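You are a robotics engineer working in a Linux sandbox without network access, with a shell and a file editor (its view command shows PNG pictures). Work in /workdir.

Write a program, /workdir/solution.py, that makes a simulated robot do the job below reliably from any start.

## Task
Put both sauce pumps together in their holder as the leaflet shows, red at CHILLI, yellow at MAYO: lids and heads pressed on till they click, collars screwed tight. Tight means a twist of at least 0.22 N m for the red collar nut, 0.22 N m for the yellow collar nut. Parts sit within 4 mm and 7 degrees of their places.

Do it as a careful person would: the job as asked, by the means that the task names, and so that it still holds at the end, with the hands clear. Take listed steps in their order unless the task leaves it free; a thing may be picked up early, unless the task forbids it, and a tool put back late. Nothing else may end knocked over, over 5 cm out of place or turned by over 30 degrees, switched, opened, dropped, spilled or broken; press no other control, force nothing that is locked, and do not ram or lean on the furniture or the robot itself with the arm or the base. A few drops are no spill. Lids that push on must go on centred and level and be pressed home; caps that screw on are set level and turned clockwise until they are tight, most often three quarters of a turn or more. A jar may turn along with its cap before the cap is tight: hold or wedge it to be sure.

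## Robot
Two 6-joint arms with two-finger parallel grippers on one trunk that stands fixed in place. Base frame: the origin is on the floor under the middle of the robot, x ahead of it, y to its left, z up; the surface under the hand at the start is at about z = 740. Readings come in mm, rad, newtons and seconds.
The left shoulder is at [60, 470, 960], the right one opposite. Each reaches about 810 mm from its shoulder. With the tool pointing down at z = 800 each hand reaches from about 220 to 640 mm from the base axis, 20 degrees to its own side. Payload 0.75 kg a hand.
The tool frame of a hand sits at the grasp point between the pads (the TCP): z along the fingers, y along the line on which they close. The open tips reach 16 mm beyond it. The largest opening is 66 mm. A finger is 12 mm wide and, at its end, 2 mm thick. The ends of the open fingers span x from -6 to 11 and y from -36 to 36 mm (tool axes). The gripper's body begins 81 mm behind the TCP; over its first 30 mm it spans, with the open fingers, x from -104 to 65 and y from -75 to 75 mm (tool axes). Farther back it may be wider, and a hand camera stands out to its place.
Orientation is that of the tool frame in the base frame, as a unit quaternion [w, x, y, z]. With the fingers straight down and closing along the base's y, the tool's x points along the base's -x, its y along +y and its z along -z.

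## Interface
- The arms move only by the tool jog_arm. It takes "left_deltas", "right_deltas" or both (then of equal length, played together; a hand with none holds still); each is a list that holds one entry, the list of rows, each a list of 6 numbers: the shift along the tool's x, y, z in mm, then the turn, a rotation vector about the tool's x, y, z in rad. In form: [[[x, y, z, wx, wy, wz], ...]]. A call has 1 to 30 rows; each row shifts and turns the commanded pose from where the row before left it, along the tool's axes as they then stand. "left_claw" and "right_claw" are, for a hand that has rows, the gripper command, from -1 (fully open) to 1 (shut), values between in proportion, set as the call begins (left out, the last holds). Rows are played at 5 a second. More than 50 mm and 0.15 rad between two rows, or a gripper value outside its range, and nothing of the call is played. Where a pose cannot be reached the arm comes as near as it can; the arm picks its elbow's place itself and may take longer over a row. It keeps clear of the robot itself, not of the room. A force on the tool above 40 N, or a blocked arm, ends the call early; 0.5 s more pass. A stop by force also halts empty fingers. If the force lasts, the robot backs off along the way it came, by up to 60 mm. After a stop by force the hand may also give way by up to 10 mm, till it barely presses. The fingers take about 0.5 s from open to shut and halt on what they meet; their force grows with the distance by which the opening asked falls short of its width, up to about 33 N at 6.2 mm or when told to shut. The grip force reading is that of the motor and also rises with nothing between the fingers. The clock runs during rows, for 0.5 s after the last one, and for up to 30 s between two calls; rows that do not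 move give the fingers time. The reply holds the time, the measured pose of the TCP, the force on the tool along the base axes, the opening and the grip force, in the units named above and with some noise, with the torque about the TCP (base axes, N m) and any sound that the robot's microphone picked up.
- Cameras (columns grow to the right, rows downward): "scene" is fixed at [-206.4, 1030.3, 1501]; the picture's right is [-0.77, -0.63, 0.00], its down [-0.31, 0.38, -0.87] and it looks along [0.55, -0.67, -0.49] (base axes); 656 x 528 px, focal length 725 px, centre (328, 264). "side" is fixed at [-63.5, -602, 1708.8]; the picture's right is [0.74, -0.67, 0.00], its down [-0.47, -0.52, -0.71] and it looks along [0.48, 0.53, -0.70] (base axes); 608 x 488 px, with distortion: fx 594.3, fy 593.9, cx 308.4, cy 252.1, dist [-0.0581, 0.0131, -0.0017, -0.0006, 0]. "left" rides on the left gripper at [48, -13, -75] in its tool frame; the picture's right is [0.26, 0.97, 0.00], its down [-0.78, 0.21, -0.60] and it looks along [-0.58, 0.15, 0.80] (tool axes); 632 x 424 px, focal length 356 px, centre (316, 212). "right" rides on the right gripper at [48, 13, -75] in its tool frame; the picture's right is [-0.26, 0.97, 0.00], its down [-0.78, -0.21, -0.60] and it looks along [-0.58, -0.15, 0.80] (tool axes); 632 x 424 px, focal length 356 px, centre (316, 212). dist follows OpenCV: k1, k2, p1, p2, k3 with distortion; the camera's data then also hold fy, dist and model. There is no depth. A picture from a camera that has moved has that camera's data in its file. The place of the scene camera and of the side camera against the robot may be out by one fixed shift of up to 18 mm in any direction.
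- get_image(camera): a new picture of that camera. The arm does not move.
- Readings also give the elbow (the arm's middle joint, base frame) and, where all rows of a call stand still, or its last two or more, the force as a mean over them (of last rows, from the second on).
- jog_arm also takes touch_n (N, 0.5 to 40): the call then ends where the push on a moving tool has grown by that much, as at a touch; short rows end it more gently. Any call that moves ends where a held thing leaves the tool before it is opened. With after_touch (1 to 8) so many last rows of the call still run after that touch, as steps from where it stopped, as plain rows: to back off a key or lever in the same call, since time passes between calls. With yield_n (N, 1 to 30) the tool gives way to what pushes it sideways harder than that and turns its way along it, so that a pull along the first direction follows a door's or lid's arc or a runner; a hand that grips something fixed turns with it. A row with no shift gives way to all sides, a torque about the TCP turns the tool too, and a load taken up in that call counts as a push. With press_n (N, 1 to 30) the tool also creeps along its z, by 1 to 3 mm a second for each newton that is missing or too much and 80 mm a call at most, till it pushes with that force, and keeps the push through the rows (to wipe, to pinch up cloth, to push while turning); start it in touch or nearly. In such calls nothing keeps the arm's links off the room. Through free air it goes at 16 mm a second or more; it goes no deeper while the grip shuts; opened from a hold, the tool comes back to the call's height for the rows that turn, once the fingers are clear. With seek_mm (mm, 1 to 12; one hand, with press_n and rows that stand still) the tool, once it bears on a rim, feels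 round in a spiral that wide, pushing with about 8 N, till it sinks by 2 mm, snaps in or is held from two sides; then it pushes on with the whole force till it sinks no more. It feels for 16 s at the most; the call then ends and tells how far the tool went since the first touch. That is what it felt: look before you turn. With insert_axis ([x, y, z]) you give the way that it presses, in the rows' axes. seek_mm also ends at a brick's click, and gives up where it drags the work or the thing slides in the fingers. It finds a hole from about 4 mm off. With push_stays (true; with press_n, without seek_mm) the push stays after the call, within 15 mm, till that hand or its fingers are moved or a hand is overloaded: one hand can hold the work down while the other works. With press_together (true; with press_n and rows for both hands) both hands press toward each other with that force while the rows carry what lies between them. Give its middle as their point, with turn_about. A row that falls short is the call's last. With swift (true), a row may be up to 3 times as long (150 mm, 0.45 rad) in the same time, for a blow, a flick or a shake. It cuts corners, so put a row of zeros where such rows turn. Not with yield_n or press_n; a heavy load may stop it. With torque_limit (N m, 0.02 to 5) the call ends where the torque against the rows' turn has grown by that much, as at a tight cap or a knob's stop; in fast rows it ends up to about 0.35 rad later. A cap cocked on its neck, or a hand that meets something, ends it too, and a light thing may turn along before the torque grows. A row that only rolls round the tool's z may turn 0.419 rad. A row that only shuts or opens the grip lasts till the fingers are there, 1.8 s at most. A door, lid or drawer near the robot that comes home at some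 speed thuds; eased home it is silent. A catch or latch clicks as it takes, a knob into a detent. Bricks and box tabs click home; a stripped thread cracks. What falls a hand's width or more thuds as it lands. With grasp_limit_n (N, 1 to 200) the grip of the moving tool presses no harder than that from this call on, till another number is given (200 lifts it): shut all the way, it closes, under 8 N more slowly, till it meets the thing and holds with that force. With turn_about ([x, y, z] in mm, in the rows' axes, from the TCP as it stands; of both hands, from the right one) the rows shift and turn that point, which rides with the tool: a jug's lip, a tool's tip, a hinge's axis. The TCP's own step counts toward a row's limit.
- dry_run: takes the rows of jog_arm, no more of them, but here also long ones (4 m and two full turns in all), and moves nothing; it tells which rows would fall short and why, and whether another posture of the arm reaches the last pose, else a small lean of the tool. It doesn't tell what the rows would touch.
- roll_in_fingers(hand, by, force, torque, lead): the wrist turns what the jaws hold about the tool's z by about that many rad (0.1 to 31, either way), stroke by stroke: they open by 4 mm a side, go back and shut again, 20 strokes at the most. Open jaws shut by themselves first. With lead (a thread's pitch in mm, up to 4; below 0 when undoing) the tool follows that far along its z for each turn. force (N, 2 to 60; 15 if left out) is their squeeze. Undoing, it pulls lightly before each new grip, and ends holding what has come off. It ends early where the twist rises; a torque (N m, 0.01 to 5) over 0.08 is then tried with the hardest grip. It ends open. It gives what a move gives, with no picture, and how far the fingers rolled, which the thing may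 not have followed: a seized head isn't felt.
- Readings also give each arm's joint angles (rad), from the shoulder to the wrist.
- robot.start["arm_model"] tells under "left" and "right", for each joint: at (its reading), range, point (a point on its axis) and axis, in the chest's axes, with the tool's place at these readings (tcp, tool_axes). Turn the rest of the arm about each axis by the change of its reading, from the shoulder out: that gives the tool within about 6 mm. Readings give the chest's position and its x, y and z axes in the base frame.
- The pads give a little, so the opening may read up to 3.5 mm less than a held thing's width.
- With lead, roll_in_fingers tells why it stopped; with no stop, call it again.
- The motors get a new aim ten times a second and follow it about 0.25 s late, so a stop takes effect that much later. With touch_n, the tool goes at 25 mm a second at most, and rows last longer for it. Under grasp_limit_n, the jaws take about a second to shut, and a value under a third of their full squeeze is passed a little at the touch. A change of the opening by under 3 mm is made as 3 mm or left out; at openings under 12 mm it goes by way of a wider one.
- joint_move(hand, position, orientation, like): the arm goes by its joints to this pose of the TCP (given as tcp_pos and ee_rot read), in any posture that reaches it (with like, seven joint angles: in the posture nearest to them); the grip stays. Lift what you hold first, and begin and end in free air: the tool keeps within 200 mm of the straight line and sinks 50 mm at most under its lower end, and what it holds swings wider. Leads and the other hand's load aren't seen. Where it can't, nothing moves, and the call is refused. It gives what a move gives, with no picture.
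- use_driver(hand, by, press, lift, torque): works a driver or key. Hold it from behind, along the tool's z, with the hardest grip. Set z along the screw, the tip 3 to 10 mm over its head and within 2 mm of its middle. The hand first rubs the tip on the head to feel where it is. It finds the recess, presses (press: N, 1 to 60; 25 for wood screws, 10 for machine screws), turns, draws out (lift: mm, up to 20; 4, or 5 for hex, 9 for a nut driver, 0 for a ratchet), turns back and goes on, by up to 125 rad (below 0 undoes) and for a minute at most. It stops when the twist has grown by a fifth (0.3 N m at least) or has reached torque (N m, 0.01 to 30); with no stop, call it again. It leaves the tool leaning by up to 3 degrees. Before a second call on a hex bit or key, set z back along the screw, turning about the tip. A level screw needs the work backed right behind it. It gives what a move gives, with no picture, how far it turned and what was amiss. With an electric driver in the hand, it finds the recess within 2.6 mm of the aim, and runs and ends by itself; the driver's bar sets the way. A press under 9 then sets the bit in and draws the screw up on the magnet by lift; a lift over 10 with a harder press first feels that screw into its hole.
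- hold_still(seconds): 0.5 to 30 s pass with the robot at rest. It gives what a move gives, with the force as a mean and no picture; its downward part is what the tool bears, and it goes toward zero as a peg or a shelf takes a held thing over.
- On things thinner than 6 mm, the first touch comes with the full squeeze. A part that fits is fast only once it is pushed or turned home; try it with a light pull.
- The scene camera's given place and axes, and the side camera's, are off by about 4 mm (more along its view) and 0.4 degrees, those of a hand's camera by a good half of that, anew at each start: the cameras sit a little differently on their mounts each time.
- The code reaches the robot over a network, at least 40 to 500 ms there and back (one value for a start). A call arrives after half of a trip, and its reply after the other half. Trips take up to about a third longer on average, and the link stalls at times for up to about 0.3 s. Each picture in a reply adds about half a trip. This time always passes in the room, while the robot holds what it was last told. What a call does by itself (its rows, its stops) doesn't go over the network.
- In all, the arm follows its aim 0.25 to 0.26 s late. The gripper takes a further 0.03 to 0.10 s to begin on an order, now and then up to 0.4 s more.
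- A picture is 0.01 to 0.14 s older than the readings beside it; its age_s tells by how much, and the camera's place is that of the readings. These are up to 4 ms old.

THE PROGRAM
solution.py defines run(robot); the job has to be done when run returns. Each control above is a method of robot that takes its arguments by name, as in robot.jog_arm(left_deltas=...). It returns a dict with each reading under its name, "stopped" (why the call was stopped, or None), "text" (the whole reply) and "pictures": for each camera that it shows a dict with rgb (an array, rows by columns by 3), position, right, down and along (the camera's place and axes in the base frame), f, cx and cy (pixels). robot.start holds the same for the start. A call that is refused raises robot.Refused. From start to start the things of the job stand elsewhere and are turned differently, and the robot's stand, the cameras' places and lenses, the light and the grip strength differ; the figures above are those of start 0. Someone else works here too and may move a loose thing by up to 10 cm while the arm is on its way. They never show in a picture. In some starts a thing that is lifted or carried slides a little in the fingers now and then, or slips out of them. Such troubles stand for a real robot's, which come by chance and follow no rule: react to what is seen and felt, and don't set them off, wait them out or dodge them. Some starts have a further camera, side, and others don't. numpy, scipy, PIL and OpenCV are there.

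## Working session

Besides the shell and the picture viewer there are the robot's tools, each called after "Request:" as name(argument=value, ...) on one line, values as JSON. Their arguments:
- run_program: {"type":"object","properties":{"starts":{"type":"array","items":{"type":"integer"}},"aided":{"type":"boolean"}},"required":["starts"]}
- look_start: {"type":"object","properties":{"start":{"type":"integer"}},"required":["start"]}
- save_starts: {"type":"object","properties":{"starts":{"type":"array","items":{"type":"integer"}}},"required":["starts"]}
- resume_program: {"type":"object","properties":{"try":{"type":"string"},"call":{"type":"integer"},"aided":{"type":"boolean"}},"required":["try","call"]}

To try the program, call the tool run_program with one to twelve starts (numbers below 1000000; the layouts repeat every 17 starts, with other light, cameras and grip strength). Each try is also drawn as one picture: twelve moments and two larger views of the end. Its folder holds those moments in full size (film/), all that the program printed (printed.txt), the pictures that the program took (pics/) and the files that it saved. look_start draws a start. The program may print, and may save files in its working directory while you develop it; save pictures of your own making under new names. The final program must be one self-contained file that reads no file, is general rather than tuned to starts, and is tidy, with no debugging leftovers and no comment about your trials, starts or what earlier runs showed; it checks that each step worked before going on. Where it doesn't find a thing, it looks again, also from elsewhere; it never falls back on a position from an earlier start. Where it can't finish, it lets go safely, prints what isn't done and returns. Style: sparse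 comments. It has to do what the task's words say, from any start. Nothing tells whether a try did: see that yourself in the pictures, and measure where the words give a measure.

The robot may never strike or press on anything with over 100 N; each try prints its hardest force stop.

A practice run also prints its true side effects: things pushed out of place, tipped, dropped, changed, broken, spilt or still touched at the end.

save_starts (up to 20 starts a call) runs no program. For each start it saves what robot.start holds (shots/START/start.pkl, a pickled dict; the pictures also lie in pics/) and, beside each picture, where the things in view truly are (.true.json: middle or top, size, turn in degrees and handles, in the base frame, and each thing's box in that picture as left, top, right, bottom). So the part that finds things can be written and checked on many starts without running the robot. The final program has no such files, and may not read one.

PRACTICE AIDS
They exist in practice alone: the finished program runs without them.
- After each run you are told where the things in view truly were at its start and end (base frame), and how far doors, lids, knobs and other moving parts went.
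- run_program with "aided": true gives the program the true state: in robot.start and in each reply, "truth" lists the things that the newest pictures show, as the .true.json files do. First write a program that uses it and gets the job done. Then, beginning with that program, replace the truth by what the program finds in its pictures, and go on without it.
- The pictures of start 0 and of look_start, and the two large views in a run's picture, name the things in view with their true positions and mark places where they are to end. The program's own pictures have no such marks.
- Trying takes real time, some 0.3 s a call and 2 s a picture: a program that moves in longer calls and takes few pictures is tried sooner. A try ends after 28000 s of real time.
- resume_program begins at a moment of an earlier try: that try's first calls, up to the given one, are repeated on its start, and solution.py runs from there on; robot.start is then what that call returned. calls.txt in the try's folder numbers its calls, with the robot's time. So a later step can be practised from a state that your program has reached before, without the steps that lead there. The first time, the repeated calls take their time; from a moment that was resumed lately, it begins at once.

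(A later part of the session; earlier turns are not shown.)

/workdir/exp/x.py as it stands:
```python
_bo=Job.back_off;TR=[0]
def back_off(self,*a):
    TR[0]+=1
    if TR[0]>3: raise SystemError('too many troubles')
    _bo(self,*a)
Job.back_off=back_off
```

```bash
cd /workdir && wc -l src/*.py exp/dbg.py exp/x.py && cat src/h_job.py
```

```text
  279 src/a_geom.py
  101 src/b_parts.py
   82 src/c_kin.py
  262 src/d_view.py
  213 src/e_arm.py
  192 src/f_find.py
  254 src/g_plan.py
  469 src/h_job.py
  116 exp/dbg.py
    6 exp/x.py
 1974 total


# ---------------------------------------------------------------- the job

# Where the left hand takes its first pictures (x, y, yaw, lean, bearing of the lean); the right hand mirrors them.
SURVEY = [(300, 500, -75, 0, 0), (500, 540, -75, 30, 30), (560, 560, -90, 10, 120), (580, 500, -60, 40, -90),
          (420, 20, -120, 20, -30), (280, 100, -15, 0, 0), (440, 100, 45, 0, 0), (540, 260, 75, 20, -60),
          (520, 300, 15, 10, 150), (280, 400, -15, 10, -120), (330, 480, 60, 0, 0)]
HELD = np.array([8, 1, 8, 1.5 * DEG, 8 * DEG, 1.5 * DEG])
PITCH, TIGHT, LAST_STROKE = 3.0, 0.34, -40 * DEG


def borne_out(thing, share):
    return share > (0.28 if thing.kind == "ball" else 0.36)


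def held_spread(part):
    """A jar hangs by its wall, and a spring looks the same when it is shifted by a coil."""
    along = np.r_[1 - 0.75 * np.abs(part.T[:3, 2]), 1, 1, 1]
    return HELD * {"jar": [1, 5, 1, 3, 1, 3], "ball": [0.3, 0.5, 0.3, 0.01, 0.01, 0.01], "spring": along}.get(part.kind, 1)


class Job(Scene):
    def __init__(self, robot):
        left, right = Arm(robot, "left"), Arm(robot, "right")
        left.other, right.other = right, left
        super().__init__([left, right])
        self.holder, self.pumps = None, []

    def travel(self, arm, goal, width=OPEN):
        for stop in self.route(arm, goal, arm.width if arm.held else width):
            arm.move(*arm.sweep(arm.tool, stop), pace=40, width=None if arm.held else width)

    def park(self, arm):
        if separation(arm.tool, self.home(arm)) > 25:
            self.travel(arm, self.home(arm))

    def survey(self):
        views = []
        for arm in self.arms:
            self.park(arm.other)
            for x, y, yaw, lean, toward in [] if arm.held else SURVEY:
                goal = pose((x, arm.side * y, 1000), hand_turn(arm.side * yaw * DEG, lean * DEG, arm.side * toward * DEG))
                with contextlib.suppress(Trouble):
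                    if self.clearance(arm, goal, OPEN) > 15:
                        self.travel(arm, goal)
                        views.append(arm.look())
        return views

    def look_at(self, arm, point, distance, elevation, views=(), ignore=()):
        for goal in self.viewpoints(arm, point, distance, elevation, views, ignore)[:30:10]:
            with contextlib.suppress(Trouble):
                self.travel(arm, goal)
                return [*views, arm.look()]
        return list(views)

    def confirm(self, thing, spread, views):
        """Refits a thing where it is thought to be, if the views bear it out."""
        before = thing.T
        seen = borne_out(thing, match(thing, spread, views, self.things))
        if not seen:
            thing.T = before
        elif thing.kind == "ball":
            push_out(thing, self.all("tray"))
        return seen

    def locate(self, part):
        """Looks closely at a part; where it is missing, searches for it nearby and then all over the table."""
        views, others = [], [t for t in self.things if t is not part and not (part is self.holder and t in self.fitted())]
        for attempt in range(6):
            arm, close = min(self.arms, key=lambda a: (a.held is not None, norm(part.middle - a.shoulder))), []
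            self.park(arm.other)
            for distance in (300, 170, 170):
                close = self.look_at(arm, part.middle, distance + part.shape.reach, 35 * DEG, close, [part])
            fit({t: STANDING / 3 for t in self.all("tray")}, close, self.things)
            if self.confirm(part, resting_spread(part), close):
                part.sure = True
                return
            views += close + (self.survey() if attempt == 1 else [])
            if attempt and part.kind == "ball":
                others.append(Thing(part.kind, part.colour, part.T))
            part.T = (Search(views, others, part.kind, part.colour).best() or part).T
        raise Trouble(f"the {part} is nowhere to be seen")

    def fitted(self):
        return [part for pump in self.pumps for part in pump.parts.values()]

    @contextlib.contextmanager
    def following_holder(self, apart=()):
        """Lets the fitted parts go along where the holder is found to stand elsewhere."""
        holder, before = self.holder, self.holder.T
        try:
            yield
        finally:
            if holder.T[:3, 0] @ before[:3, 0] < 0:
                holder.T = holder.T @ pose(R=rot(np.pi * Z))
            for part in set(self.fitted()) - set(apart):
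                part.T = holder.T @ inv(before) @ part.T

    def track(self, pump, views, part, spread):
        """Refits a pump, which may have been pushed, together with the part that is on it or over it."""
        spreads = {t: STANDING / 3 if t is self.holder else SEATED for t in pump.in_sight()}
        with self.following_holder(spreads):
            align([*spreads] + [part] * (part.hand is None), 12 * np.eye(2, 6), views, self.things)
            for thing in spreads:
                align([thing], thing.freedoms(spreads[thing]), views, self.things)
            found = fit({part: spread, **spreads}, views, self.things, slack=(1.2, 0.2 * DEG))
        shares, points = np.array([found[t] for t in spreads]).T
        if (shares @ points + 10) / (points.sum() + 10) < 0.25:
            self.holder.sure = False
            raise Trouble("the holder is no longer where it was")

    def choose(self, arm, poses, costs, inertia=0.1):
        """The cheapest pose, with a charge for turning the hand."""
        costs = costs + inertia * norm(rotvec(poses[:, :3, :3] @ arm.tool[:3, :3].T))
        if not np.isfinite(costs.min()):
            raise Trouble(f"the {arm.name} hand has no room there")
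        return poses[costs.argmin()]

    def reach_round(self, arm, goal, grip):
        above = shifted(goal, 22 * way_out(goal))
        arm.move(above, pace=15, width=grip.opening)
        arm.settle(above, across=1.2, depth=3)
        arm.move(goal, pace=8)
        arm.settle(goal, across=1.2, depth=1.2)

    def shut(self, arm, grip):
        arm.wait(4, width=0)
        if not -2 < arm.width - grip.width < 5:
            self.open_and_rise(arm, grip)
            raise Trouble(f"the {arm.name} hand missed its grip")

    def open_and_rise(self, arm, grip):
        here = arm.tool
        if arm.held:
            arm.let_go()
        arm.wait(3, width=grip.opening)
        arm.move(shifted(here, 45 * way_out(here)), pace=12)
        arm.claim = []

    def take(self, arm, part, grip):
        self.park(arm.other)
        goal = self.choose(arm, *self.rate_grips(arm, part, grip, part.T))
        for _ in range(3):
            self.travel(arm, shifted(goal, 55 * way_out(goal)))
            if not self.confirm(part, STANDING if part.kind == "ball" else resting_spread(part), [arm.look()]):
                raise Trouble(f"the {part} is no longer where it was")
            goal = self.choose(arm, *self.rate_grips(arm, part, grip, part.T), inertia=4)
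            if separation(shifted(goal, 55 * way_out(goal)), arm.tool) < 35:
                break
        self.reach_round(arm, goal, grip)
        off_centre = nudged(pose(), offset(inv(arm.tool) @ goal, pose()) * [1, 0, 1, 0, 1, 0])
        self.shut(arm, grip)
        part.T, part.hand, part.grip, arm.held = off_centre @ inv(grip.T), arm, grip, part
        arm.move(shifted(goal, 60 * Z), pace=12)

    def inspect(self, arm, point, pump=None, count=2):
        """Measures the held part against the pump below it, with the cameras of both hands."""
        part, views = arm.held, [arm.look()]
        for _ in range(count):
            views = self.look_at(arm.other, point, 160 + part.shape.reach, 10 * DEG, views, [part, *(pump.in_sight() if pump else ())])
        views += [] if count else [arm.other.look()]
        first, spread, fits = part.T, held_spread(part), []
        for pivot in (0, -12, 12, -25, 25, -40, 40, -60, 60) if count and part.kind != "ball" else [0]:
            part.T = turned(first, rot(pivot * DEG * Y), PADS)
            fits.append((match(part, spread, views, self.things, PADS) - 0.07 * bool(pivot), part.T))
            if fits[-1][0] > 0.5:
                break
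        share, part.T = max(fits, key=lambda f: f[0])
        if not borne_out(part, share):
            part.T = first
        if pump:
            self.track(pump, views, part, spread)
        if part.kind != "head":
            part.T = pose(part.T[:3, 3], swing(first[:3, 2], part.T[:3, 2]) @ first[:3, :3])

    def set_down(self, arm, places):
        part = arm.held
        for inertia in (0.1, 4):
            rated = [(*self.rate_grips(arm, part, part.hold, place), place) for place in places]
            poses, costs, *places = min(rated, key=lambda r: r[1].min())
            goal = self.choose(arm, poses, costs, inertia)
            self.park(arm.other)
            self.travel(arm, shifted(goal, 30 * Z))
            if inertia < 1:
                arm.claim = [goal]
                self.inspect(arm, part.middle, count=1)
        point = apply(part.T, part.shape.middle)
        arm.move(shifted(goal, 5 * Z), pace=8)
        arm.settle(shifted(goal, 5 * Z), point, across=2, tries=3)
        arm.descend(shifted(goal, -1.5 * Z), point, give=2)
        self.open_and_rise(arm, part.grip)
        part.T, part.sure = places[0], places[0][2, 2] > 0.9999 and part.kind != "ball"

    def put_aside(self, arm):
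        """Sets the held part down on a free spot, as nearly at rest as the hand can turn it."""
        for share in (1, 0.7, 0.4, 0):
            places = self.spare_places(arm.held, share)
            if any(np.isfinite(self.rate_grips(arm, arm.held, arm.held.hold, place)[1].min()) for place in places):
                break
        self.set_down(arm, places)

    def fitting(self, arm, pump, inertia=None):
        """Where the hand is to let go of its part; the nearest such pose if no inertia is given."""
        poses, costs = self.rate_fitting(arm, arm.held, arm.held.hold, pump)
        return self.choose(arm, poses, costs, inertia) if inertia else self.choose(arm, poses, 0)

    def hover(self, arm, pump):
        part, guide = arm.held, ENTRIES[arm.held.kind][0][0]
        goal = self.fitting(arm, pump, inertia=0.1)
        for _ in range(3):
            self.park(arm.other)
            self.travel(arm, shifted(goal, pump.mouth(guide) + HOVER * Z - (goal @ part.T)[:3, 3]))
            arm.claim = [goal]
            self.inspect(arm, (2 * pump.mouth(guide) + part.middle) / 3, pump)
            goal = self.fitting(arm, pump, inertia=4)
            if norm(offset(goal, arm.tool)[3:]) < 7 * DEG:
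                return
        raise Trouble(f"the {part} does not keep still in the fingers")

    def feed(self, arm, pump, guide, lead, play):
        """Tries the part on an opening, lifting it between tries, till it sinks in."""
        for attempt in range(20):
            if attempt % 5 == 3:
                self.inspect(arm, pump.mouth(guide), pump)
            goal, point = self.fitting(arm, pump), apply(arm.held.T, lead * Z)
            gate = shifted(goal, pump.mouth(guide) - apply(goal, point) + 0.1 * attempt * heading(2.4 * attempt))
            gate[2, 3] = max(gate[2, 3], goal[2, 3])
            depth, above = gate[2, 3] - goal[2, 3], arm.raised(gate, point, 7)
            arm.move(above, pace=8)
            arm.settle(above, point, across=play, depth=2.5)
            left = arm.dip(point, apply(gate, point)[2] - min(depth, 4))
            if left < 3 and arm.descend(shifted(gate, -min(depth, 12) * Z), point) < 3:
                return
            arm.move(arm.raised(gate, point, 13), pace=8)
        raise Trouble(f"the {arm.held} does not go past the {guide}")

    def press(self, arm, part, force):
        start = arm.tool
        for _ in arm.bear_down(force):
            if arm.clicked:
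                break
        part.fast = arm.clicked
        arm.move(shifted(start, max((arm.tool - start)[2, 3], -6) * Z), pace=6)

    def insert(self, arm, pump):
        part, arm.clicked, arm.other.clicked = arm.held, False, False
        self.hover(arm, pump)
        for entry in ENTRIES[part.kind]:
            self.feed(arm, pump, *entry)
        for attempt in range(5):
            arm.descend(self.fitting(arm, pump), part.T[:3, 3])
            if part.kind not in HIDDEN:
                self.inspect(arm, pump.mouth(ENTRIES[part.kind][-1][0]), pump, count=attempt // 2)
            goal = self.fitting(arm, pump)
            height = -arm.miss(goal, part.T[:3, 3])[2]
            if height < 3 or arm.clicked:
                break
            arm.move(shifted(goal, (height + 3) * Z))
            arm.settle(shifted(goal, (height + 3) * Z), part.T[:3, 3], across=1.2, depth=2.5, tries=3)
        else:
            raise Trouble(f"the {part} sticks on its way down")
        if part.kind in ("lid", "head"):
            self.press(arm, part, 21)
        self.open_and_rise(arm, part.grip)

    def check_seat(self, arm, part, pump):
        """Whether the part is seen on the pump."""
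        seat, views, spread = pump.seat(part.kind), [], np.array([3, 3, 3, 2 * DEG, 2 * DEG, 8 * DEG])
        if part.kind in DROPPED_IN:
            part.T = seat
        if part.kind in HIDDEN:
            self.park(arm.other)
            views = self.look_at(arm, pump.mouth("barrel"), 130, 90 * DEG, ignore=pump.in_sight())
            self.track(pump, views, part, SEATED / 100)
            return True
        views = [arm.look()]
        for _ in range(3):
            views = self.look_at(arm.other, part.at(part.shape.high[2] - 10), 160 + part.shape.reach, 10 * DEG, views, [part, *pump.in_sight()])
            self.confirm(part, spread, views)
            self.track(pump, views, part, spread)
            if self.confirm(part, spread, views) and part.axis[2] > np.cos(6 * DEG):
                return True
        return False

    def touch(self, plan):
        arm, above = plan.arm, shifted(plan.T, 8 * Z)
        self.park(arm.other)
        self.travel(arm, shifted(plan.T, 36 * Z), plan.width)
        arm.settle(shifted(plan.T, 36 * Z), across=1.5, depth=3, tries=3)
        arm.move(above, pace=10)
        arm.settle(above, across=1.2, depth=3)
        arm.descend(shifted(plan.T, -8 * Z), 16 * Z, give=3)

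    def press_home(self, part):
        """Presses a lid with the open fingertips on both sides of its neck, or a head with the shut ones."""
        height, width = (12, 60) if part.kind == "lid" else (part.shape.high[2], 0)
        plan = cheapest([t for arm in self.arms for t in self.plan_touches(arm, part.at(height), 0, width, range(0, 50, 8))])
        self.touch(plan)
        self.press(plan.arm, part, 27)
        plan.arm.move(shifted(plan.T, 45 * Z), pace=12)
        return plan.arm

    def begin(self, stroke, part, pump):
        """Brings the open fingers round a seated part; returns the poses of the stroke, relative to the part's origin."""
        arm, start = stroke.arm, shifted(stroke.T, -part.at(14))
        self.travel(arm, shifted(stroke.T, 50 * Z))
        self.track(pump, [arm.look()], part, SEATED)
        self.reach_round(arm, shifted(start, part.at(14)), stroke.grip)
        return np.array([pose(R=rot(turn * Z)) @ start for turn in np.linspace(0, stroke.angle, int(abs(stroke.angle) / (4 * DEG)) + 2)])

    def rewind(self, stroke, path, nut, pump):
        arm = stroke.arm
        arm.wait(3, width=OPEN)
        arm.move(*shifted(path[::-1], nut.at(14)), pace=30)
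        self.track(pump, [arm.look()], nut, SEATED * [1, 1, 0.1, 1, 1, 1])
        arm.settle(shifted(path[0], nut.at(14)), across=1.5, tries=3)

    def screw(self, nut, pump, turns):
        stroke = cheapest([self.plan_stroke(arm, nut, -2 * np.pi * turns) for arm in self.arms])
        arm, sink = stroke.arm, PITCH * stroke.angle / (2 * np.pi) * Z
        self.park(arm.other)
        path = self.begin(stroke, nut, pump)
        for count in range(int(np.ceil(2 * np.pi * turns / -stroke.angle))):
            if count:
                self.rewind(stroke, path, nut, pump)
            self.shut(arm, stroke.grip)
            nut.fast = True
            down = shifted(path, nut.at(14) + np.linspace(0 * Z, sink, len(path)))
            arm.move(*down, pace=25, push=3)
            arm.follow(down[-1:])
            nut.T = shifted(nut.T, max(sink[2], (pump.seat("nut") - nut.T)[2, 3]) * Z)
        self.open_and_rise(arm, stroke.grip)
        return arm

    def tighten(self, nut, pump):
        """One hand holds the lid down, so that the jar cannot turn along; the other turns till it feels the twist."""
        brace = self.plan_brace(nut, pump.parts["lid"], LAST_STROKE)
        arm = brace.arm.other
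        self.touch(brace)
        list(brace.arm.bear_down(18))
        stroke = cheapest([self.plan_stroke(arm, nut, LAST_STROKE, self.limbs(brace.arm))])
        path = self.begin(stroke, nut, pump)
        idle, twist = list(arm.twists(shifted(path, nut.at(14)))), 0
        for _ in range(6):
            self.rewind(stroke, path, nut, pump)
            self.shut(arm, stroke.grip)
            felt = []
            for reading, friction in zip(arm.twists(shifted(path, nut.at(14))), idle):
                felt.append(reading - friction)
                twist = sum(felt[-3:]) / 3
                if twist > TIGHT + 0.08:
                    break
            if twist > TIGHT:
                break
        self.open_and_rise(arm, stroke.grip)
        self.park(arm)
        brace.arm.move(shifted(brace.T, 45 * Z), pace=8)
        return brace.arm, twist > TIGHT

    def aim_spout(self, head, pump, angle):
        stroke = cheapest([self.plan_stroke(arm, head, angle) for arm in self.arms])
        self.park(stroke.arm.other)
        path = self.begin(stroke, head, pump)
        self.shut(stroke.arm, stroke.grip)
        stroke.arm.move(*shifted(path, head.at(14)), pace=25)
        head.T = turned(head.T, rot(stroke.angle * Z), head.at(14))
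        self.open_and_rise(stroke.arm, stroke.grip)
        return stroke.arm

    def fasten(self, arm, part, pump):
        """Brings a part home that has been set in place; returns False if it is not there after all."""
        tight, pressed = False, 0
        for _ in range(8):
            if not self.check_seat(arm, part, pump) and not part.fast:
                return False
            height, askew = offset(part.T, pump.seat(part.kind))[[2, 5]]
            if part.kind == "nut" and height > 1.5:
                arm, tight = self.screw(part, pump, min(height / PITCH, 3) + 0.2), False
            elif part.kind == "nut" and not tight:
                arm, tight = self.tighten(part, pump)
            elif part.kind in ("lid", "head") and not part.fast and (pressed < 2 or height > 1.2):
                arm, pressed = self.press_home(part), pressed + 1
            elif part.kind == "head" and abs(askew) > 2.5 * DEG:
                arm = self.aim_spout(part, pump, -askew)
            else:
                return part.fast or height < 3.5
        raise Trouble(f"the {part} does not go home")

    def back_off(self):
        """Frees each hand from what it touches, the upper one first."""
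        for arm in sorted(self.arms, key=lambda a: -a.tool[2, 3]):
            arm.claim = []
            with contextlib.suppress(Trouble):
                if not arm.held and 2 < arm.width < OPEN - 2:
                    arm.wait(3, width=arm.width + 12)
                for _ in range(5):
                    goal = shifted(arm.tool, 35 * (Z if arm.held else way_out(arm.tool)))
                    if self.clearance(arm, arm.tool, arm.width) < 12 and np.isfinite(arm.strain(goal)):
                        arm.move(goal, pace=10)

    def bring(self, part, pump):
        """Sets the part in its place, taking a new grip on the way where that is needed; returns the arm that did it."""
        for _ in range(4):
            if part.hand is None:
                if not part.sure:
                    self.locate(part)
                part.sure = False
                arm, grip, place = self.plan_transfer(part, pump)
                self.take(arm, part, grip)
                if place is not None:
                    self.set_down(arm, [place])
                    continue
            arm = part.hand
            self.insert(arm, pump)
            return arm
        raise Trouble(f"no grip brings the {part} to its place")

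    def install(self, part, pump):
        arm, failures_in_hand = None, 0
        for _ in range(10):
            try:
                if not self.holder.sure:
                    with self.following_holder():
                        self.locate(self.holder)
                if failures_in_hand in (2, 4) and part.kind != "ball":
                    self.put_aside(part.hand)
                arm = arm or self.bring(part, pump)
                if self.fasten(arm, part, pump):
                    pump.parts[part.kind] = part
                    return
                arm = None
                raise Trouble(f"the {part} does not sit in its place")
            except Trouble as trouble:
                print(f"{trouble}; trying again")
                failures_in_hand = failures_in_hand + 1 if part.hand else 0
                self.back_off()
                if isinstance(trouble, Slip):
                    lowest = apply(part.T, part.shape.hull)[:, 2].min()
                    part.T = shifted(part.T, (floor_height(part.middle[None], self.things)[0] - lowest) * Z)
        raise Trouble(f"the {part} could not be fitted")

    def take_stock(self):
        for arm in self.arms:
            arm.resync()
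        self.things = recognise(self.arms, self.survey())
        self.holder = self.all("holder")[0]
        self.pumps = [Pump(colour, self.holder) for colour in WELLS]

    def left_to_do(self):
        return [(kind, pump) for kind in SEATS for pump in self.pumps if kind not in pump.parts]

    def assemble(self):
        for kind, pump in self.left_to_do():
            side = pump.mouth("holder")[1] - self.holder.T[1, 3]
            parts = [t for t in self.all(kind) if t.colour in (pump.colour, "grey") and t not in self.fitted()]
            self.install(max(parts, key=lambda t: side * t.middle[1]), pump)


def run(robot):
    job = Job(robot)
    try:
        job.take_stock()
        job.assemble()
        print("Both pumps are assembled.")
    except Trouble as trouble:
        print(f"Not finished: {trouble}.")
    for arm in job.arms:
        job.park(arm)
```

```bash
cd /workdir && cat src/b_parts.py src/d_view.py
```

```text
# ---------------------------------------------------------------- the things of the job

TRAY_FLOOR, TRAY_RIM = 8.0, 16.0
WELLS, WELL_FLOOR, HOLDER_TOP = {"red": -58.0, "yellow": 58.0}, 8.0, 55.0
WELL = Lathe([(0, WELL_FLOOR), (43.5, WELL_FLOOR), (43.5, HOLDER_TOP), (0, HOLDER_TOP)], [(43.5, HOLDER_TOP)])
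SHAPES = {
    "holder": Bored(Box((-118, -60, 0), (118, 60, HOLDER_TOP)), *[(WELL, pose(x * X)) for x in WELLS.values()]),
    "tray": Shape(
        Box((-155, -115, 0), (155, 115, TRAY_FLOOR)),
        Box((-156, -116, 0), (-153, 116, TRAY_RIM)), Box((153, -116, 0), (156, 116, TRAY_RIM)),
        Box((-156, -116, 0), (156, -113, TRAY_RIM)), Box((-156, 113, 0), (156, 116, TRAY_RIM)),
        (tube(6.5, 11, 8, 48), pose(70 * Y)), tube(11.5, 16, 8, 13),
        (tube(0, 6.5, 8, 20), pose(-70 * Y)), (tube(4.5, 9, 8, 18), pose((-100, 8, 0)))),
    "leaflet": Shape(Box((0, -210, 0), (222, 210, 4)), (Box((0, -210, 0), (3, 210, 297)), pose(4 * Z, rot(30 * DEG * Y)))),
    "jar": Shape(Lathe([(0, 0), (42, 0), (42, 110), (38.5, 110), (38.5, 4), (0, 4)],
                       [(42, 0), (42, 59.4), (42, 99), (42, 110), (38.5, 110)])),
    "lid": Shape(Lathe([(16, 0), (37.5, 0), (37.5, 8), (44, 8), (44, 12), (20, 12), (20, 28), (16, 28)])),
    "barrel": Shape(Lathe([(0, 0), (6, 0), (6, 50), (15, 60), (15, 121), (19.5, 121), (19.5, 129), (12, 129), (12, 62), (0, 62)],
                          [(6, 0), (19.5, 121), (19.5, 129), (12, 129)])),
    "ball": Shape(Sphere(7)),
    "spring": Shape(tube(0, 10.5, 0, 48)),
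    "plunger": Shape(Lathe([(0, 0), (11, 0), (11, 12), (6, 12), (6, 75), (5, 76), (0, 76)], [(11, 0), (11, 12), (5.3, 75.8)])),
    "nut": Shape(Lathe([(21, 0), (26, 0), (26, 23), (7, 23), (7, 18), (21, 18)])),
    "head": Shape(Lathe([(6, 0), (16, 0), (16, 22), (18, 22), (18, 26), (17, 27), (0, 27), (0, 14), (6, 14)],
                        [(6, 0), (16, 0), (18, 22), (17.4, 26.7)]),
                  (tube(0, 4.5, 16, 47), pose((0, 0, 17), rot(90 * DEG * X))),
                  (tube(0, 4.5, 0, 10), pose((0, -47, 17), rot(135 * DEG * X)))),
}
SOCKET = np.array([0, 70, TRAY_FLOOR])
STANDING = np.array([10, 10, 0.3, 0.3 * DEG, 0.3 * DEG, 10 * DEG])
LOOSE = np.array([10, 10, 8, 10 * DEG, 10 * DEG, 10 * DEG])
SEATED = np.array([3, 3, 0.7, 1 * DEG, 1 * DEG, 1 * DEG])


class Thing:
    """T is its pose in the base frame, or in the tool frame while a hand holds it."""

    def __init__(self, kind, colour, T):
        self.kind, self.colour, self.T = kind, colour, T
        self.shape = SHAPES[kind]
        self.hand, self.grip, self.sure, self.fast = None, None, kind != "ball", False

    def __str__(self):
        return f"{self.colour} {self.kind}" if self.colour in ("red", "yellow") else self.kind

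    @property
    def place(self):
        return self.T if self.hand is None else self.hand.tool @ self.T

    @property
    def middle(self):
        return apply(self.place, self.shape.middle)

    @property
    def axis(self):
        return self.place[:3, 2]

    @property
    def hold(self):
        return self.grip._replace(T=inv(self.T))

    def at(self, height):
        return apply(self.place, height * Z)

    def freedoms(self, spread, about=None):
        """Pose changes by the spread along each axis and round each axis through a point, the middle if none is given."""
        lever = self.T[:3, 3] - (apply(self.T, self.shape.middle) if about is None else about)
        changes = np.diag(spread).astype(float)
        changes[3:, :3] = np.cross(changes[3:, 3:], lever)
        return changes[np.abs(spread) > [0.5] * 3 + [DEG] * 3]


# The parts in the leaflet's order, with the height of each one's foot (the ball's middle) above the floor of its well.
SEATS = {"jar": 0, "lid": 103, "barrel": 10, "ball": 81, "spring": 76, "plunger": 124, "nut": 121.5, "head": 187.5}
UNFASTENED = {"nut": 9, "head": 5}
DROPPED_IN, HIDDEN = ("barrel", "ball", "spring"), ("ball", "spring")
# The narrow places on a part's way down: whose top it has to pass, with which height of its own, and how far off it may be.
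ENTRIES = {"jar": [("holder", 0, 1.1)], "lid": [("jar", 0, 0.8)], "barrel": [("lid", 0, 4), ("lid", 55, 1.2)],
           "ball": [("barrel", 0, 1.2)], "spring": [("barrel", 0, 0.8)], "plunger": [("barrel", 0, 0.8)],
           "nut": [("plunger", 0, 4), ("plunger", 17.5, 0.8), ("barrel", 0, 0.8)], "head": [("plunger", 0, 0.8)]}
HOVER = 20


class Pump:
    def __init__(self, colour, holder):
        self.colour, self.holder, self.parts = colour, holder, {}

    def in_sight(self):
        return [self.holder] + [t for t in self.parts.values() if t.kind not in HIDDEN][-4:]

    def mouth(self, kind):
        if kind == "holder":
            return apply(self.holder.T, [WELLS[self.colour], 0, HOLDER_TOP])
        return self.parts[kind].at(SHAPES[kind].high[2])

    def seat(self, kind):
        """Where a part belongs; a head there points its spout to the side of the labels."""
        guide = ENTRIES[kind][-1][0]
        return pose(np.r_[self.mouth(guide)[:2], TABLE + WELL_FLOOR + SEATS[kind]], rot(bearing(self.holder.T[:3, 0]) * Z))


# ---------------------------------------------------------------- pictures and pose fitting

def ramp(x, low, high):
    return np.clip((x - low) / (high - low), 0, 1)


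def sample(image, uv, how=cv2.INTER_LINEAR):
    count = uv.size // 2
    rows = np.resize(uv.astype(np.float32), (count // 128 + 1, 128, 2))
    return cv2.remap(image, rows, None, how).reshape(-1, *image.shape[2:])[:count].reshape(uv.shape[:-1] + image.shape[2:])


def blurred(image, sigma):
    return cv2.GaussianBlur(image.astype(np.float32), (0, 0), sigma)


def camera_pose(picture):
    axes = np.array([picture["right"], picture["down"], picture["along"]]).T
    return pose(picture["position"], Rotation.from_matrix(axes).as_matrix())


class View:
    """A picture of a hand's camera."""

    def __init__(self, picture, arm):
        self.rgb, self.arm, self.q, self.other_tool = np.asarray(picture["rgb"]), arm, arm.q, arm.other.tool
        self.f, self.centre = picture["f"], np.array([picture["cx"], picture["cy"]]) - 0.5
        self.mount = inv(arm.forward(arm.q)) @ camera_pose(picture)
        self.update(np.zeros(6))
        self.clear = np.zeros(self.rgb.shape[:2], np.uint8)
        self.clear[1:-1, 1:-1] = 1
        for hand, side in itertools.product((arm, arm.other), (-1, 1)):
            for pair in itertools.pairwise(apply(hand.tool, finger_sections(hand.width, side))):
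                self.blank(self.clear, np.concatenate(pair))
        for box in HAND_BODY:
            self.blank(self.clear, apply(self.other_tool, box.hull))
        self.clear = cv2.erode(self.clear, np.ones((11, 11), np.uint8))

    def update(self, slack):
        self.slack = slack
        self.T = nudged(self.arm.true_camera(self.q, self.mount), slack)
        self.eye = self.T[:3, 3]
        self.tool = self.T @ inv(nudged(self.mount, self.arm.errors[8:]))

    def project(self, P):
        local = unapply(self.T, P)
        return self.f * local[..., :2] / np.maximum(local[..., 2:], 1) + self.centre

    def blank(self, mask, P):
        uv = self.project(P[unapply(self.T, P)[:, 2] > 2])
        if len(uv):
            cv2.fillConvexPoly(mask, cv2.convexHull(np.clip(uv, -2e4, 2e4).astype(np.int32)), 0)

    def shows(self, P):
        return sample(self.clear, self.project(P), cv2.INTER_NEAREST) > 0

    def frame_of(self, thing):
        return pose() if thing.hand is None else self.tool if thing.hand is self.arm else self.other_tool

    def unhidden(self, P, others):
        seen = self.shows(P)
        rays, far = unit(P - self.eye), norm(P - self.eye)
        for other in others:
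            T = self.frame_of(other) @ other.T
            near = seen & (norm(np.cross(rays, apply(T, other.shape.middle) - self.eye)) < other.shape.reach)
            if near.any():
                seen[near] = other.shape.hit(unapply(T, self.eye), rays[near] @ T[:3, :3]) > far[near] - 2.5
        return seen

    def outline(self, thing, others=(), spacing=4):
        """The visible edge points of a thing, their pixels and their normals in the picture."""
        T = self.frame_of(thing) @ thing.T
        if thing.kind == "ball":
            T = pose(T[:3, 3])
        eye = unapply(T, self.eye)
        P, D = thing.shape.edges(eye, max(spacing * norm(eye - thing.shape.middle) / self.f, thing.shape.reach / 25))
        P, D = apply(T, P), D @ T[:3, :3].T
        seen = self.unhidden(P, [t for t in others if t is not thing]) if len(P) else []
        uv = self.project(P[seen])
        along = unit(self.project(P[seen] + D[seen] * 0.1) - uv)
        return P[seen], uv, along[:, ::-1] * [-1, 1]

    def tints(self):
        """For each colour, how much each pixel has of it, from 0 to 255."""
        r, g, b = cv2.split(np.log(blurred(self.rgb, 0.7) + 6))
        warm, sandy = r - g - self.arm.cast[0], g - b - self.arm.cast[1]
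        tints = {"red": ramp(warm - 0.8 * np.maximum(sandy, 0), 0.15, 0.4),
                 "yellow": ramp(sandy - 1.5 * np.abs(warm), 0.25, 0.5),
                 "blue": ramp(-warm - sandy, 0, 0.25) * ramp(warm, -0.5, -0.38),
                 "grey": ramp(warm + sandy, -0.27, -0.07) * ramp(warm + sandy, 0.5, 0.3)}
        tints["grey"] = cv2.morphologyEx(tints["grey"], cv2.MORPH_OPEN, np.ones((5, 5), np.uint8))
        dy, dx = np.gradient(np.log(blurred(self.rgb.mean(2), 1) + 25))
        xx, xy, yy = (blurred(product, 2.2) for product in (dx * dx, dx * dy, dy * dy))
        tints["glitter"] = ramp(np.sqrt(np.abs((xx + yy) / 2 - np.hypot((xx - yy) / 2, xy))), 0.016, 0.036)
        return {colour: (255 * tint).astype(np.uint8) for colour, tint in tints.items()}

    def tones(self):
        r, g, b = cv2.split(np.sqrt(blurred(self.rgb, 0.7) / 255))
        return (1e4 * cv2.merge([(r + g + b) / 3, r - b, (r + b) / 2 - g])).astype(np.int16)

    def uncovered(self, things):
        """The pixels that none of these things accounts for; a tray's floor and rim count as background."""
        free = self.clear.copy()
        for thing in things:
            for solid, at in thing.shape.solids:
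                T = self.frame_of(thing) @ thing.T @ at
                if not (thing.kind == "tray" and isinstance(solid, Box)):
                    self.blank(free, apply(T, solid.hull))
        return cv2.erode(free, np.ones((5, 5), np.uint8))

    def edge_profiles(self, colour, uv, normals, reach):
        """Along each normal, at half-pixel steps: where an edge lies exactly, its contrast and its strength."""
        steps = np.arange(-reach - 1, reach + 1.1, 0.5)
        at = uv[:, None] + steps[:, None] * normals[:, None]
        along = normals[:, None, ::-1] * [1.2, -1.2]
        a, b = (np.dstack([sample(self.tones, p) / 1e4, sample(self.tints[colour], p) / 2550]) for p in (at + along, at - along))
        mean = (a + b) / 2
        slope = norm(mean[:, 2:] - mean[:, :-2])
        before, here, after = slope[:, :-2], slope[:, 1:-1], slope[:, 2:]
        peak = (here >= before) & (here > after) & (here > norm(a - b)[:, 2:-2] / 1.6)
        peak &= sample(self.clear, at[:, 2:-2], cv2.INTER_NEAREST) > 0
        fine = np.clip((after - before) / np.maximum(2 * (2 * here - after - before), 1e-9), -0.5, 0.5)
        return steps[2:-2] + 0.5 * fine, here, peak * here ** 2 / (here ** 2 + 0.02 ** 2)

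    def edge_offsets(self, colour, uv, normals, reach):
        """Signed distance along each normal to the likeliest edge, and that edge's strength."""
        where, contrast, strength = self.edge_profiles(colour, uv, normals, reach)
        best = np.arange(len(uv)), (strength * np.sqrt(contrast) * np.exp(-2 * (where / reach) ** 2)).argmax(1)
        return where[best], strength[best]

    def edge_motion(self, thing, P, normals):
        """How edge points move along their normals with the thing's pose, and with the camera's."""
        local, frame = unapply(self.T, P), self.frame_of(thing)
        push = np.c_[normals, -(normals * local[:, :2]).sum(1) / local[:, 2]] * self.f / local[:, 2:] @ self.T[:3, :3].T
        lever = np.cross(P - (frame @ thing.T)[:3, 3], push)
        return (np.c_[push @ frame[:3, :3], lever @ frame[:3, :3]],
                np.c_[push, np.cross(P - self.eye, push)] * -(thing.hand is not self.arm))


def align(things, freedoms, views, others, reach=24):
    """Finds by trial the mix of the given pose changes that lays most of the outlines on edges."""
    rows = []
    for thing, view in itertools.product(things, views):
        P, uv, normals = view.outline(thing, others, 7)
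        if len(P):
            strength = view.edge_profiles(thing.colour, uv, normals, reach)[2].astype(np.float32)
            rows.append((view.edge_motion(thing, P, normals)[0] @ freedoms.T, strength))
    if sum(len(J) for J, _ in rows) > 10:
        (J, strength), best, random = joined(rows), np.zeros(len(freedoms)), np.random.default_rng(0)
        for scale, width in ((1, 9), (0.4, 5), (0.15, 3)):
            near = np.pad(cv2.blur(cv2.dilate(strength, np.ones((1, width))), (width, 1)), ((0, 0), (1, 1)), "mean")
            trials = np.r_[[best], best + scale * random.uniform(-1, 1, (50 * len(best) ** 2, len(best)))]
            columns = np.clip(2 * (trials @ J.T + reach) + 1.5, 0, 4 * reach + 2).astype(int)
            best = trials[(near[np.arange(len(J)), columns].mean(1) - 0.02 * norm(trials)).argmax()]
        for thing in things:
            thing.T = nudged(thing.T, best @ freedoms)


def fit(spreads, views, others=(), reaches=(6, 4, 3, 2, 2), slack=(0.4, 0.08 * DEG), belief=None):
    """Moves things, each within its spread, so that their edges match the views.

    belief, a pair of arms and the information held on their errors, lets those errors be refined too.
    Returns for each thing the share of its edge points that were found, and their number.
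    """
    things = list(spreads)
    arms, information = belief or ((), np.zeros((0, 0)))
    first = [t.T for t in things]
    known = np.concatenate([[]] + [a.errors for a in arms])
    spread = np.concatenate([spreads[t] for t in things] + [np.repeat(slack, 3) / (10 if v.arm.held else 1) for v in views])
    size = len(spread) + len(known)
    prior = np.diag(np.r_[1 / spread ** 2, 0 * known])
    prior[len(spread):, len(spread):] = information
    scene = things + [t for t in others if t not in spreads]
    for reach in reaches:
        H = prior.copy()
        g = -prior @ np.concatenate([offset(t.T, T) for t, T in zip(things, first)] + [v.slack for v in views]
                                    + [np.concatenate([[]] + [a.errors for a in arms]) - known])
        found, total = np.zeros(len(things)), np.zeros(len(things))
        for j, view in enumerate(views):
            columns, chain = 6 * (len(things) + j) + np.arange(6), np.eye(6)
            if arms:
                T = view.arm.true_camera(view.q, view.mount)
                moved = [offset(view.arm.true_camera(view.q, view.mount, view.arm.errors + 1e-4 * d), T) for d in np.eye(14)]
                columns = np.r_[columns, len(spread) + 14 * arms.index(view.arm) + np.arange(14)]
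                chain = np.c_[chain, np.array(moved).T / 1e-4]
            for i, thing in enumerate(things):
                P, uv, normals = view.outline(thing, scene)
                if len(P) < 6:
                    continue
                miss, strength = view.edge_offsets(thing.colour, uv, normals, reach)
                by_thing, by_camera = view.edge_motion(thing, P, normals)
                J = np.c_[by_thing, by_camera @ chain]
                weight = strength / (1 + (miss / (0.4 * reach)) ** 2) ** 2 / (0.6 * reach) ** 2
                at = np.r_[6 * i + np.arange(6), columns]
                H[np.ix_(at, at)] += J.T * weight @ J
                g[at] += J.T * weight @ miss
                found[i] += (np.sqrt(strength) * (np.abs(miss) < 1.3)).sum()
                total[i] += len(P)
        step = np.linalg.solve(H, g)
        moves = step[:len(spread)].reshape(-1, 6)
        for thing, move in zip(things, moves):
            thing.T = nudged(thing.T, move)
        for arm, change in zip(arms, step[len(spread):].reshape(-1, 14)):
            arm.errors = arm.errors + change
        for view, move in zip(views, moves[len(things):]):
            view.update(view.slack + move)
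    return {t: (f / max(n, 1), n) for t, f, n in zip(things, found, total)}


def matched_features(views):
    sift, features, pairs = cv2.SIFT_create(1000, contrastThreshold=0.02), [], []
    for view in views:
        mask = cv2.erode(view.clear, np.ones((17, 17), np.uint8))
        points, codes = sift.detectAndCompute(cv2.createCLAHE(2.5, (4, 3)).apply(cv2.cvtColor(view.rgb, cv2.COLOR_RGB2GRAY)), mask)
        if len(points) > 12:
            xy = (np.array([p.pt for p in points]) - 0.25 - view.centre) / view.f
            features.append((view, np.c_[xy, np.ones(len(xy))], np.sqrt(codes / codes.sum(1, keepdims=True))))
    for (a, rays_a, codes_a), (b, rays_b, codes_b) in itertools.combinations(features, 2):
        likeness = codes_a @ codes_b.T
        partner = likeness.argmax(1)
        second, best = (1 - np.partition(likeness, -2, axis=1)[:, -2:]).T
        plane = unit(np.cross(b.eye - a.eye, rays_a @ a.T[:3, :3].T))
        good = np.flatnonzero((best < 0.56 * second) & (likeness.argmax(0)[partner] == np.arange(len(partner)))
                              & (np.abs((plane * unit(rays_b[partner] @ b.T[:3, :3].T)).sum(1)) < 0.25))
        if len(good) >= 12:
            inliers = cv2.findEssentialMat(rays_a[good, :2], rays_b[partner[good], :2], np.eye(3), cv2.RANSAC, 0.99, 1 / a.f)[1]
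            good = good[inliers.ravel() > 0] if inliers is not None else []
        if len(good) >= 12:
            good = good[::len(good) // 40 + 1]
            pairs.append(([views.index(a)] * len(good), [views.index(b)] * len(good), rays_a[good], rays_b[partner[good]]))
    return pairs


def calibrate(arms, views):
    """Finds the arms' errors from features that several views share; returns the information gained."""
    i, j, rays_i, rays_j = joined(matched_features(views))
    spread = np.tile(Kinematics.SPREAD, len(arms))

    def misses(x):
        errors = dict(zip(arms, (x * spread).reshape(-1, 14)))
        T = np.array([v.arm.true_camera(v.q, v.mount, errors[v.arm]) for v in views])
        Ri, Rj, base = T[i, :3, :3], T[j, :3, :3], T[j, :3, 3] - T[i, :3, 3]
        u, v = np.einsum("nij,nj->ni", Ri, rays_i), np.einsum("nij,nj->ni", Rj, rays_j)
        line_j, line_i = np.einsum("nji,nj->ni", Rj, np.cross(base, u)), np.einsum("nji,nj->ni", Ri, np.cross(base, v))
        return (line_j * rays_j).sum(1) / norm(np.c_[line_i[:, :2], line_j[:, :2]]) * views[0].f

    x = np.zeros(len(spread))
    for scale in (30, 15, 8, 8, 4, 4, 2, 2, 1, 1, 0.6, 0.6, 0.6):
        miss = misses(x)
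        J = np.array([misses(x + 1e-3 * d) - miss for d in np.eye(len(x))]).T / 1e-3
        weight = 1 / (1 + (miss / scale) ** 2) / (2 * scale) ** 2
        H = J.T * weight @ J + np.eye(len(x))
        x -= np.linalg.solve(H, J.T * weight @ miss + x)
    for arm, errors in zip(arms, (x * spread).reshape(-1, 14)):
        arm.errors = errors
    for view in views:
        view.update(np.zeros(6))
    return H / np.outer(spread, spread)
```

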